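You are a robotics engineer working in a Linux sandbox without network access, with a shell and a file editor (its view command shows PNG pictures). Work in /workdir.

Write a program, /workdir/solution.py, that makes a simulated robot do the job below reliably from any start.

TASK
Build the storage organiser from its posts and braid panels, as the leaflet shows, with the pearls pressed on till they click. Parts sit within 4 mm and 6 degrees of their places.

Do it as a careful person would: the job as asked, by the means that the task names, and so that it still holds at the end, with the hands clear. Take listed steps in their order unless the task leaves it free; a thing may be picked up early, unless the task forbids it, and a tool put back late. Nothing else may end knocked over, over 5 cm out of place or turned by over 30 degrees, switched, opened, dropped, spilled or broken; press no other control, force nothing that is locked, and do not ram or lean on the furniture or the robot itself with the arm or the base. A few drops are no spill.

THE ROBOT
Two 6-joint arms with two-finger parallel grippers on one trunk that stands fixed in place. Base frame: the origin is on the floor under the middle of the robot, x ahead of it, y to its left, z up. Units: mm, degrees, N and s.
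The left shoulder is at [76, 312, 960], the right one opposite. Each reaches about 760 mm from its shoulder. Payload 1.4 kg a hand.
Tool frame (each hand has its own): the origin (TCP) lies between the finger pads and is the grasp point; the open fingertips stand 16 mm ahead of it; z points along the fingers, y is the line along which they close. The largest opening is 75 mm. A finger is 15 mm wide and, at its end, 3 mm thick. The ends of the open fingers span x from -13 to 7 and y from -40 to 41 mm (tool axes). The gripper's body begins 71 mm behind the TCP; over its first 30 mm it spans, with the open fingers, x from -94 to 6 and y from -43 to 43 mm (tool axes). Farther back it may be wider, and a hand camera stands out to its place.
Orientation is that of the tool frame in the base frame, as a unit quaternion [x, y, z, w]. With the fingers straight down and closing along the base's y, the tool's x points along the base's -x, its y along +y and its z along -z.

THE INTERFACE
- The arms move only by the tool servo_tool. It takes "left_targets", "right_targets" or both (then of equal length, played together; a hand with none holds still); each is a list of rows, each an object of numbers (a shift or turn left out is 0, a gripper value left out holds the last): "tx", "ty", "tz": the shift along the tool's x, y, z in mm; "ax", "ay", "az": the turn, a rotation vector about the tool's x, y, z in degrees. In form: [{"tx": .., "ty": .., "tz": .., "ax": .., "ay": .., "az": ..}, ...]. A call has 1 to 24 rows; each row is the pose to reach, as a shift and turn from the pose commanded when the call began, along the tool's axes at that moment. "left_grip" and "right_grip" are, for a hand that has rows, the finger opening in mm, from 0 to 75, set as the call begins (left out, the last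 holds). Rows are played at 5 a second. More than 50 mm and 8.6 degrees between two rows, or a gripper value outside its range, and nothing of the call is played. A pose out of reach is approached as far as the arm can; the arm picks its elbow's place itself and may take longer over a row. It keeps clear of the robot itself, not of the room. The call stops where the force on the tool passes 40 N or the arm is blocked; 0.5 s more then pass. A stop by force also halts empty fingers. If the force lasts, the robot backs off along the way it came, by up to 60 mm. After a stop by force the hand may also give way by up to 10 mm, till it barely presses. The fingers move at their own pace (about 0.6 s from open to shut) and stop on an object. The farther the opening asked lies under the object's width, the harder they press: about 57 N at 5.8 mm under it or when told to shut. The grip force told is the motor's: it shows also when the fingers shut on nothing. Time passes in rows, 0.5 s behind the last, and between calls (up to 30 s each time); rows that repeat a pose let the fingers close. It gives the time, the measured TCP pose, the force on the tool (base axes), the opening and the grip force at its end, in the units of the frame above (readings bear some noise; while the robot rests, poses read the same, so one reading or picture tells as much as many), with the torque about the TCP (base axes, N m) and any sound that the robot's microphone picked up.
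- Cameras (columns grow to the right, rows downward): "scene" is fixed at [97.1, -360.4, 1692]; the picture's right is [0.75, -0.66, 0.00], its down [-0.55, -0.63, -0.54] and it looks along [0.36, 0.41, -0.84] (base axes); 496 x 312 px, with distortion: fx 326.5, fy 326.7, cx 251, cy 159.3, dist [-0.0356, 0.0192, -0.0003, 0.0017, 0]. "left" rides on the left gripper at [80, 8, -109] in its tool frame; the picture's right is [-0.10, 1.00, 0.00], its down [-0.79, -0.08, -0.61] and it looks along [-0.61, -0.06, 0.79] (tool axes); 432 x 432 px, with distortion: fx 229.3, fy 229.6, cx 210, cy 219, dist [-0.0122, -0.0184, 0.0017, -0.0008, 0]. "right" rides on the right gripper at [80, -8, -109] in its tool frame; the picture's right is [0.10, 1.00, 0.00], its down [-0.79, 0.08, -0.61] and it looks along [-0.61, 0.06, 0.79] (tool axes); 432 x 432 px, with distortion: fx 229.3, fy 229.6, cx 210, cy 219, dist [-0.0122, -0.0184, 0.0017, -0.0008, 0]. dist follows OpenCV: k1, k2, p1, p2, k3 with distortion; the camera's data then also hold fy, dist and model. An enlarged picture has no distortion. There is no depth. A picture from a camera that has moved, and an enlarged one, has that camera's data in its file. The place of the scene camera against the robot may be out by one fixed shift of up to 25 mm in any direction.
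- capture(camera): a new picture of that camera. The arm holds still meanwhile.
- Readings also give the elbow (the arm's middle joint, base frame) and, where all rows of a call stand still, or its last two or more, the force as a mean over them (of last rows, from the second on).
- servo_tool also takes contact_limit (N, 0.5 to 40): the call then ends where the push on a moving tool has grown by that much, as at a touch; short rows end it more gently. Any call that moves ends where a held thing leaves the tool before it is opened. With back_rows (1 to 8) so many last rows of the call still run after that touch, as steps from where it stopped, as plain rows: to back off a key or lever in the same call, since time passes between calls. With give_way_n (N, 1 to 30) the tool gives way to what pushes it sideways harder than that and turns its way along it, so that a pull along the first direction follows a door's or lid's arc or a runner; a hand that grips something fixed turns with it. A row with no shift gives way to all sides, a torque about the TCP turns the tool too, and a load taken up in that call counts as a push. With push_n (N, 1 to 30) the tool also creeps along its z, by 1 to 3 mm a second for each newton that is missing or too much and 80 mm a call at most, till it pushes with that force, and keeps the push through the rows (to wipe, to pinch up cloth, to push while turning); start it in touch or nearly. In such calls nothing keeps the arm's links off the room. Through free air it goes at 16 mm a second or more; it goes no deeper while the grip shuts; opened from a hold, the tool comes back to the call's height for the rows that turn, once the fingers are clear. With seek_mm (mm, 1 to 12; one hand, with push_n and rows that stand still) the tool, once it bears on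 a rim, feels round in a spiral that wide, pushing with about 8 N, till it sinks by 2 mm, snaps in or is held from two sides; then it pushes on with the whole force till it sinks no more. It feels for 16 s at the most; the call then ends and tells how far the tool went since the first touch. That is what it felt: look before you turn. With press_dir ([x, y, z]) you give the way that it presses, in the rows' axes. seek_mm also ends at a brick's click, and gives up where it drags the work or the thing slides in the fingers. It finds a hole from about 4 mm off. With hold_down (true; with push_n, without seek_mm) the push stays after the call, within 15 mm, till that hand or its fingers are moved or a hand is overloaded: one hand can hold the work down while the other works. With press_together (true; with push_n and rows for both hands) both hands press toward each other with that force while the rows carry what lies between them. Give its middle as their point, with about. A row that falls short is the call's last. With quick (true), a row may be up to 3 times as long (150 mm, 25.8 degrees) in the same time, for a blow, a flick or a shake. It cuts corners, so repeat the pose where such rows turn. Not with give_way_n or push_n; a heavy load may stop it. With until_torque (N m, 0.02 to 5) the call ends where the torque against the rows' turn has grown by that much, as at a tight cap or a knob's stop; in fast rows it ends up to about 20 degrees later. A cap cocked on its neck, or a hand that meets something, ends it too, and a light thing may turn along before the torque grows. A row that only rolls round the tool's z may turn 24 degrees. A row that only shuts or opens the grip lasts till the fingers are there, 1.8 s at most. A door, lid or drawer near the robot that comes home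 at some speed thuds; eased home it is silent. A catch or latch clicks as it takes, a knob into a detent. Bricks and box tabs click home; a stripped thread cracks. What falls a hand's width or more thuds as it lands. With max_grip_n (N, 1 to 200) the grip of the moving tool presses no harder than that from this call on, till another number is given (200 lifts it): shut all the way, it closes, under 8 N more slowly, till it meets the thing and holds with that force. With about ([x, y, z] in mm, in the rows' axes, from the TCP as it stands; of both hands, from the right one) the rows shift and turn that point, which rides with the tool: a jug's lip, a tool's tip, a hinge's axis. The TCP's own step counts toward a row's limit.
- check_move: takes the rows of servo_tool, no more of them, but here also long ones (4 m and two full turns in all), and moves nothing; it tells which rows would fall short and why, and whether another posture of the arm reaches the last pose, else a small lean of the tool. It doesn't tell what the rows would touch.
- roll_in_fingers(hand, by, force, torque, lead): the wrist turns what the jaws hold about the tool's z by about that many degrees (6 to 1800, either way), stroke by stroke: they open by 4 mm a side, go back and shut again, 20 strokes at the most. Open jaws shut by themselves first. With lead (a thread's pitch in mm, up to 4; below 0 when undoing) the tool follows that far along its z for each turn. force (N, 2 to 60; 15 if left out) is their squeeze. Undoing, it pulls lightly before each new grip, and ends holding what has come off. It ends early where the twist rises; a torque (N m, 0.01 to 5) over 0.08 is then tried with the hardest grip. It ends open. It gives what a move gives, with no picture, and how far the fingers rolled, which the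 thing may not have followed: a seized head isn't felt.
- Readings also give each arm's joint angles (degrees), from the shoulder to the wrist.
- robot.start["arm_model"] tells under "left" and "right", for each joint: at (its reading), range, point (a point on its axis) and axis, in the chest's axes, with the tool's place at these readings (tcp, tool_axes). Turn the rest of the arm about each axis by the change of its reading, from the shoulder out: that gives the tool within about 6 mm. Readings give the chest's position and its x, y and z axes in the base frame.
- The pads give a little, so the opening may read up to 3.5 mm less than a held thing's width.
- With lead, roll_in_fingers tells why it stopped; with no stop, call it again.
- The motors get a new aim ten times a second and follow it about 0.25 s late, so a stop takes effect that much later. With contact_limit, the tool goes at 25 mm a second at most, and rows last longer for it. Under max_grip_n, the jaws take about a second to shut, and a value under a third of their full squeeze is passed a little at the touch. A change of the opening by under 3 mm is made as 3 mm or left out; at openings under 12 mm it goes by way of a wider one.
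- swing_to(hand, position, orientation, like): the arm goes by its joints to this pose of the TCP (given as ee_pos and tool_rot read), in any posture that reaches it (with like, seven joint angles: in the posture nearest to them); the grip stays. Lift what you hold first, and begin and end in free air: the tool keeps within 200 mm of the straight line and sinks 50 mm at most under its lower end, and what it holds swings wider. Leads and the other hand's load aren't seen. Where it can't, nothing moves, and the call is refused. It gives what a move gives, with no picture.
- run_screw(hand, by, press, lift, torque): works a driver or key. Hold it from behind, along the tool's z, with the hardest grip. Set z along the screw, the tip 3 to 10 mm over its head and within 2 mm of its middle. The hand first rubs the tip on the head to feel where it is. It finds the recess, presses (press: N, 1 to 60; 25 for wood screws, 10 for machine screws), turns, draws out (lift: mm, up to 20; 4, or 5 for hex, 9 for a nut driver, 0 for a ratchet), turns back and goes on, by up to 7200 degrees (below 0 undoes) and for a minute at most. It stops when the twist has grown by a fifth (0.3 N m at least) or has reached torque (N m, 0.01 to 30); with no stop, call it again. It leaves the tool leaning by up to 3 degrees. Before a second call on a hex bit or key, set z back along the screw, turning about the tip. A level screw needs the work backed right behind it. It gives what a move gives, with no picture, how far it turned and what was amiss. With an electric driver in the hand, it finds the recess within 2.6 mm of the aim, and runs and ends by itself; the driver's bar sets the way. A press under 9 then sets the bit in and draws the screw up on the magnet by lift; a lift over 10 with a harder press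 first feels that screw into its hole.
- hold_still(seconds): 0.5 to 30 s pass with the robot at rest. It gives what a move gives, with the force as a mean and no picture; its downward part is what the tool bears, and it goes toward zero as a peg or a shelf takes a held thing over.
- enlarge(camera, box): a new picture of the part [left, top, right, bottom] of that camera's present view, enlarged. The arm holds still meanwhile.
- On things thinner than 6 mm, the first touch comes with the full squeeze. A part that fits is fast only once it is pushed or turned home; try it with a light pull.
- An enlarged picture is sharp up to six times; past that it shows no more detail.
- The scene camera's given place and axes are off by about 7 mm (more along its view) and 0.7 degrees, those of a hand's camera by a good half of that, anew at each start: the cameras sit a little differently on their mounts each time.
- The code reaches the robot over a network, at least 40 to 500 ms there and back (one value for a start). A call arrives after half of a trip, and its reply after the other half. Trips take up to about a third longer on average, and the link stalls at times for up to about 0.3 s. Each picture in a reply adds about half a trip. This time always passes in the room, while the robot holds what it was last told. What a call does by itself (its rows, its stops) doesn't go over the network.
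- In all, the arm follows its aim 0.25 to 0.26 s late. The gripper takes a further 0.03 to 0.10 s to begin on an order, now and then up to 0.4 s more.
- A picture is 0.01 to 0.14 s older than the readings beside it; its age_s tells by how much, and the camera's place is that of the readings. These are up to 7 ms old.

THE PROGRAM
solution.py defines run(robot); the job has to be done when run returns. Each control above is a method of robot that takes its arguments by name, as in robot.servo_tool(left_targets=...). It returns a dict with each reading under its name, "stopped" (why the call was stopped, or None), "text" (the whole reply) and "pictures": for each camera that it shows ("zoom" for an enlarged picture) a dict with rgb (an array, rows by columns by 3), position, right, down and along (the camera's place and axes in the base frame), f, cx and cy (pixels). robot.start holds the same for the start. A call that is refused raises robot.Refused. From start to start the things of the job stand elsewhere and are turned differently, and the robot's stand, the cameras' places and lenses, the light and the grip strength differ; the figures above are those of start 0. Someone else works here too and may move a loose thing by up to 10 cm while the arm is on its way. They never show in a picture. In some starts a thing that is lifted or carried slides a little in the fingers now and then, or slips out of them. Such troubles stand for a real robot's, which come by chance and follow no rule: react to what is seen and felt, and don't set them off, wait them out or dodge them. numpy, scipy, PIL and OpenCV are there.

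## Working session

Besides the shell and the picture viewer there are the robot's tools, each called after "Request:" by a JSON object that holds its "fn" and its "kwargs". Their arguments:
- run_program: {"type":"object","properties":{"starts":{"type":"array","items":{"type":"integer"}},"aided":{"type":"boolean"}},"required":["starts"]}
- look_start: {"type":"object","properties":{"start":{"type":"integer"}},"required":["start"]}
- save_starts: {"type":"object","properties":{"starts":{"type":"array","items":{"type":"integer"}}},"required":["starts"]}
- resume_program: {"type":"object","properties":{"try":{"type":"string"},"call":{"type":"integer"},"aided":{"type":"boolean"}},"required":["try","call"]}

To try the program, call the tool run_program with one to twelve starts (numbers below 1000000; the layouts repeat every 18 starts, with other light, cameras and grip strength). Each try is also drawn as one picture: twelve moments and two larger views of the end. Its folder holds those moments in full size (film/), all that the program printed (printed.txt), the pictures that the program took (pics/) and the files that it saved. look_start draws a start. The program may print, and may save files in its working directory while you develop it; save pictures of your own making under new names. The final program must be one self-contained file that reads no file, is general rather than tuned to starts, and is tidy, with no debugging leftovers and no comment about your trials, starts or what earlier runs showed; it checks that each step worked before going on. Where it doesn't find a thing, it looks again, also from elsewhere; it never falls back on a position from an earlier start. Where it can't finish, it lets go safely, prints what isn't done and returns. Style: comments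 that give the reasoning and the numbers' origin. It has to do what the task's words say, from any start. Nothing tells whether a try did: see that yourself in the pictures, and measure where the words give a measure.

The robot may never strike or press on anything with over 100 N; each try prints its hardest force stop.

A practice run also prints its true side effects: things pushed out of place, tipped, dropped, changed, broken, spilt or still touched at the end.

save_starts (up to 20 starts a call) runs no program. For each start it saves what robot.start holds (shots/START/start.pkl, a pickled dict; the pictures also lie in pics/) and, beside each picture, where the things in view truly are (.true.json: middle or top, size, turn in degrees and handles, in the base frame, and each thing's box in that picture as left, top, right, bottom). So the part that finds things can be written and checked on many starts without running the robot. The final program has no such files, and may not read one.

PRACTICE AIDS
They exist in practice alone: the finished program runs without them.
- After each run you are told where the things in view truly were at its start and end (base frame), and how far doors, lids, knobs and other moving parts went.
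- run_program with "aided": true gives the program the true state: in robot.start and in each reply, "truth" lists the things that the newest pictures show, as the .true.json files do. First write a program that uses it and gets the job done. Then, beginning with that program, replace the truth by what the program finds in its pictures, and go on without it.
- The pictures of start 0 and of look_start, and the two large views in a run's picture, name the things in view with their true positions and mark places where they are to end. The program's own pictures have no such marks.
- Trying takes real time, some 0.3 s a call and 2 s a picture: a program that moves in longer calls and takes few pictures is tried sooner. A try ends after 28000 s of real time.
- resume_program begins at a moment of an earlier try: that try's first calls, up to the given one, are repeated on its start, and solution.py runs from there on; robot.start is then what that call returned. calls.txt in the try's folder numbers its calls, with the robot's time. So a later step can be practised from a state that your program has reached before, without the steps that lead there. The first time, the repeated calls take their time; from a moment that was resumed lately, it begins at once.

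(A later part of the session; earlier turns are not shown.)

View /workdir/tmp/last.png

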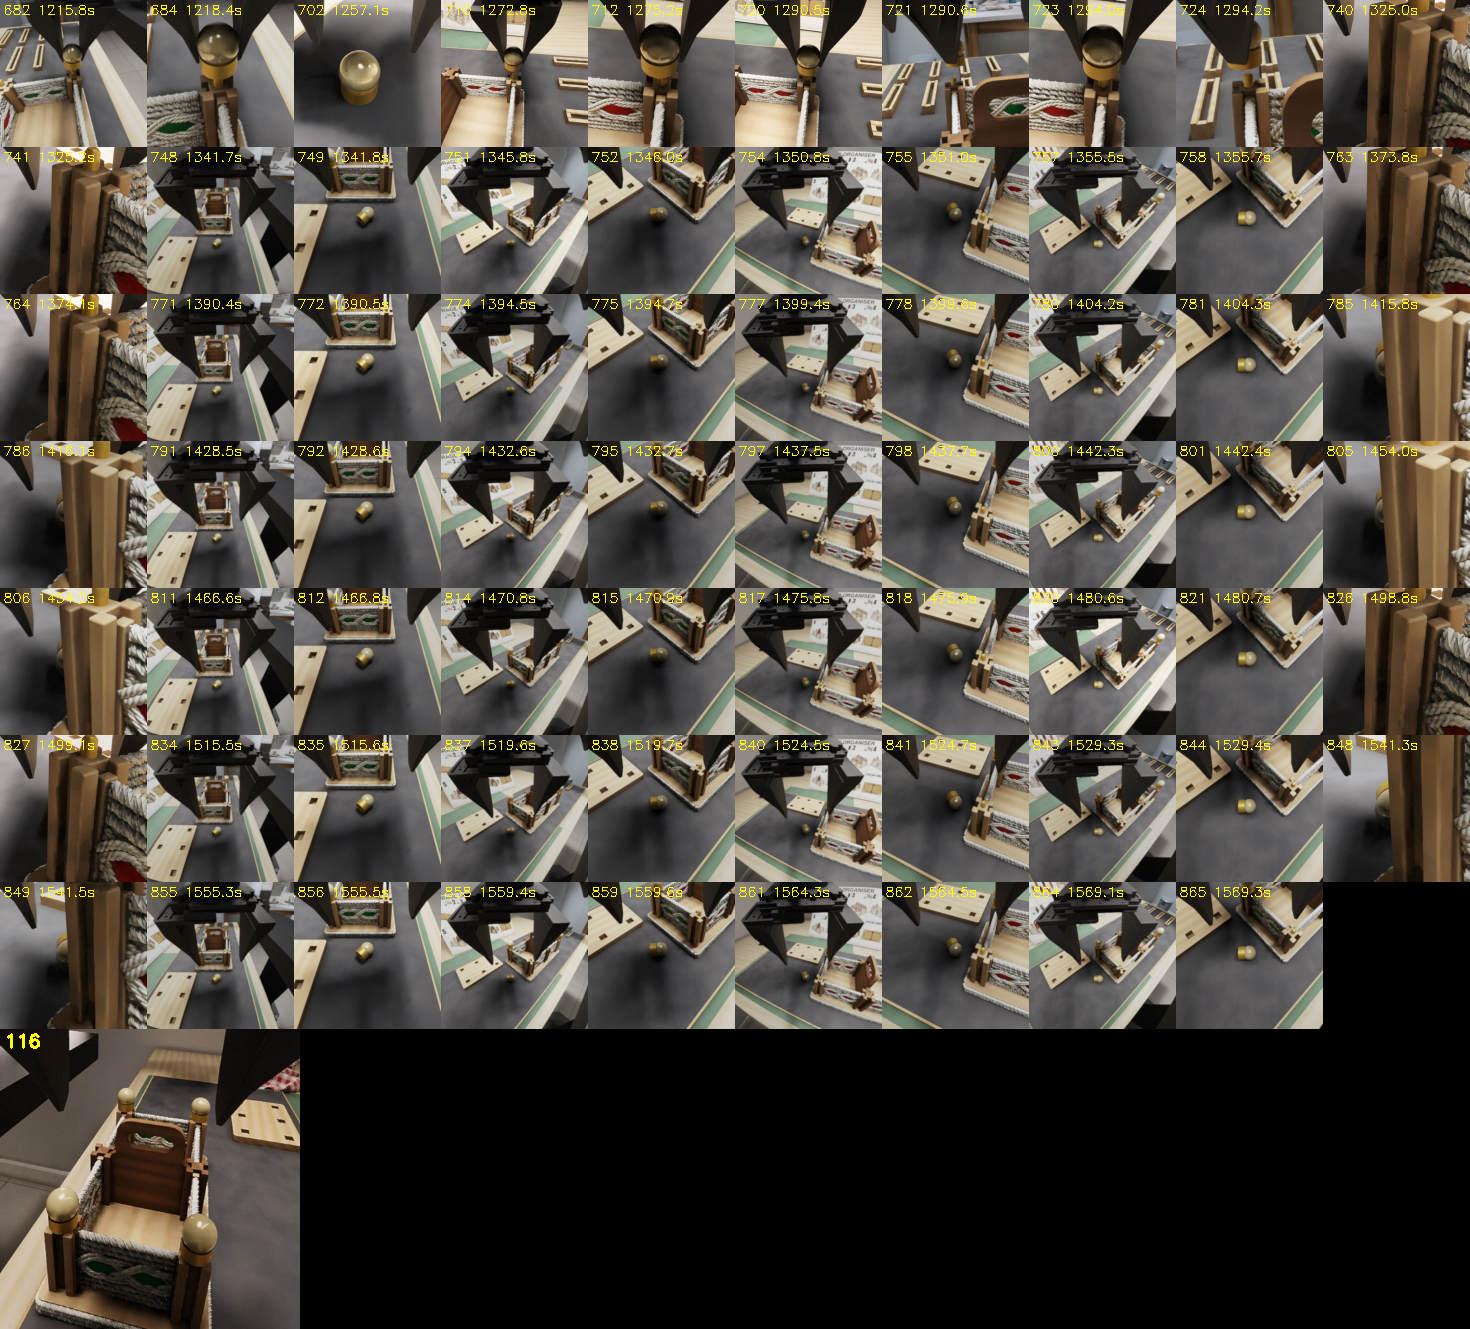

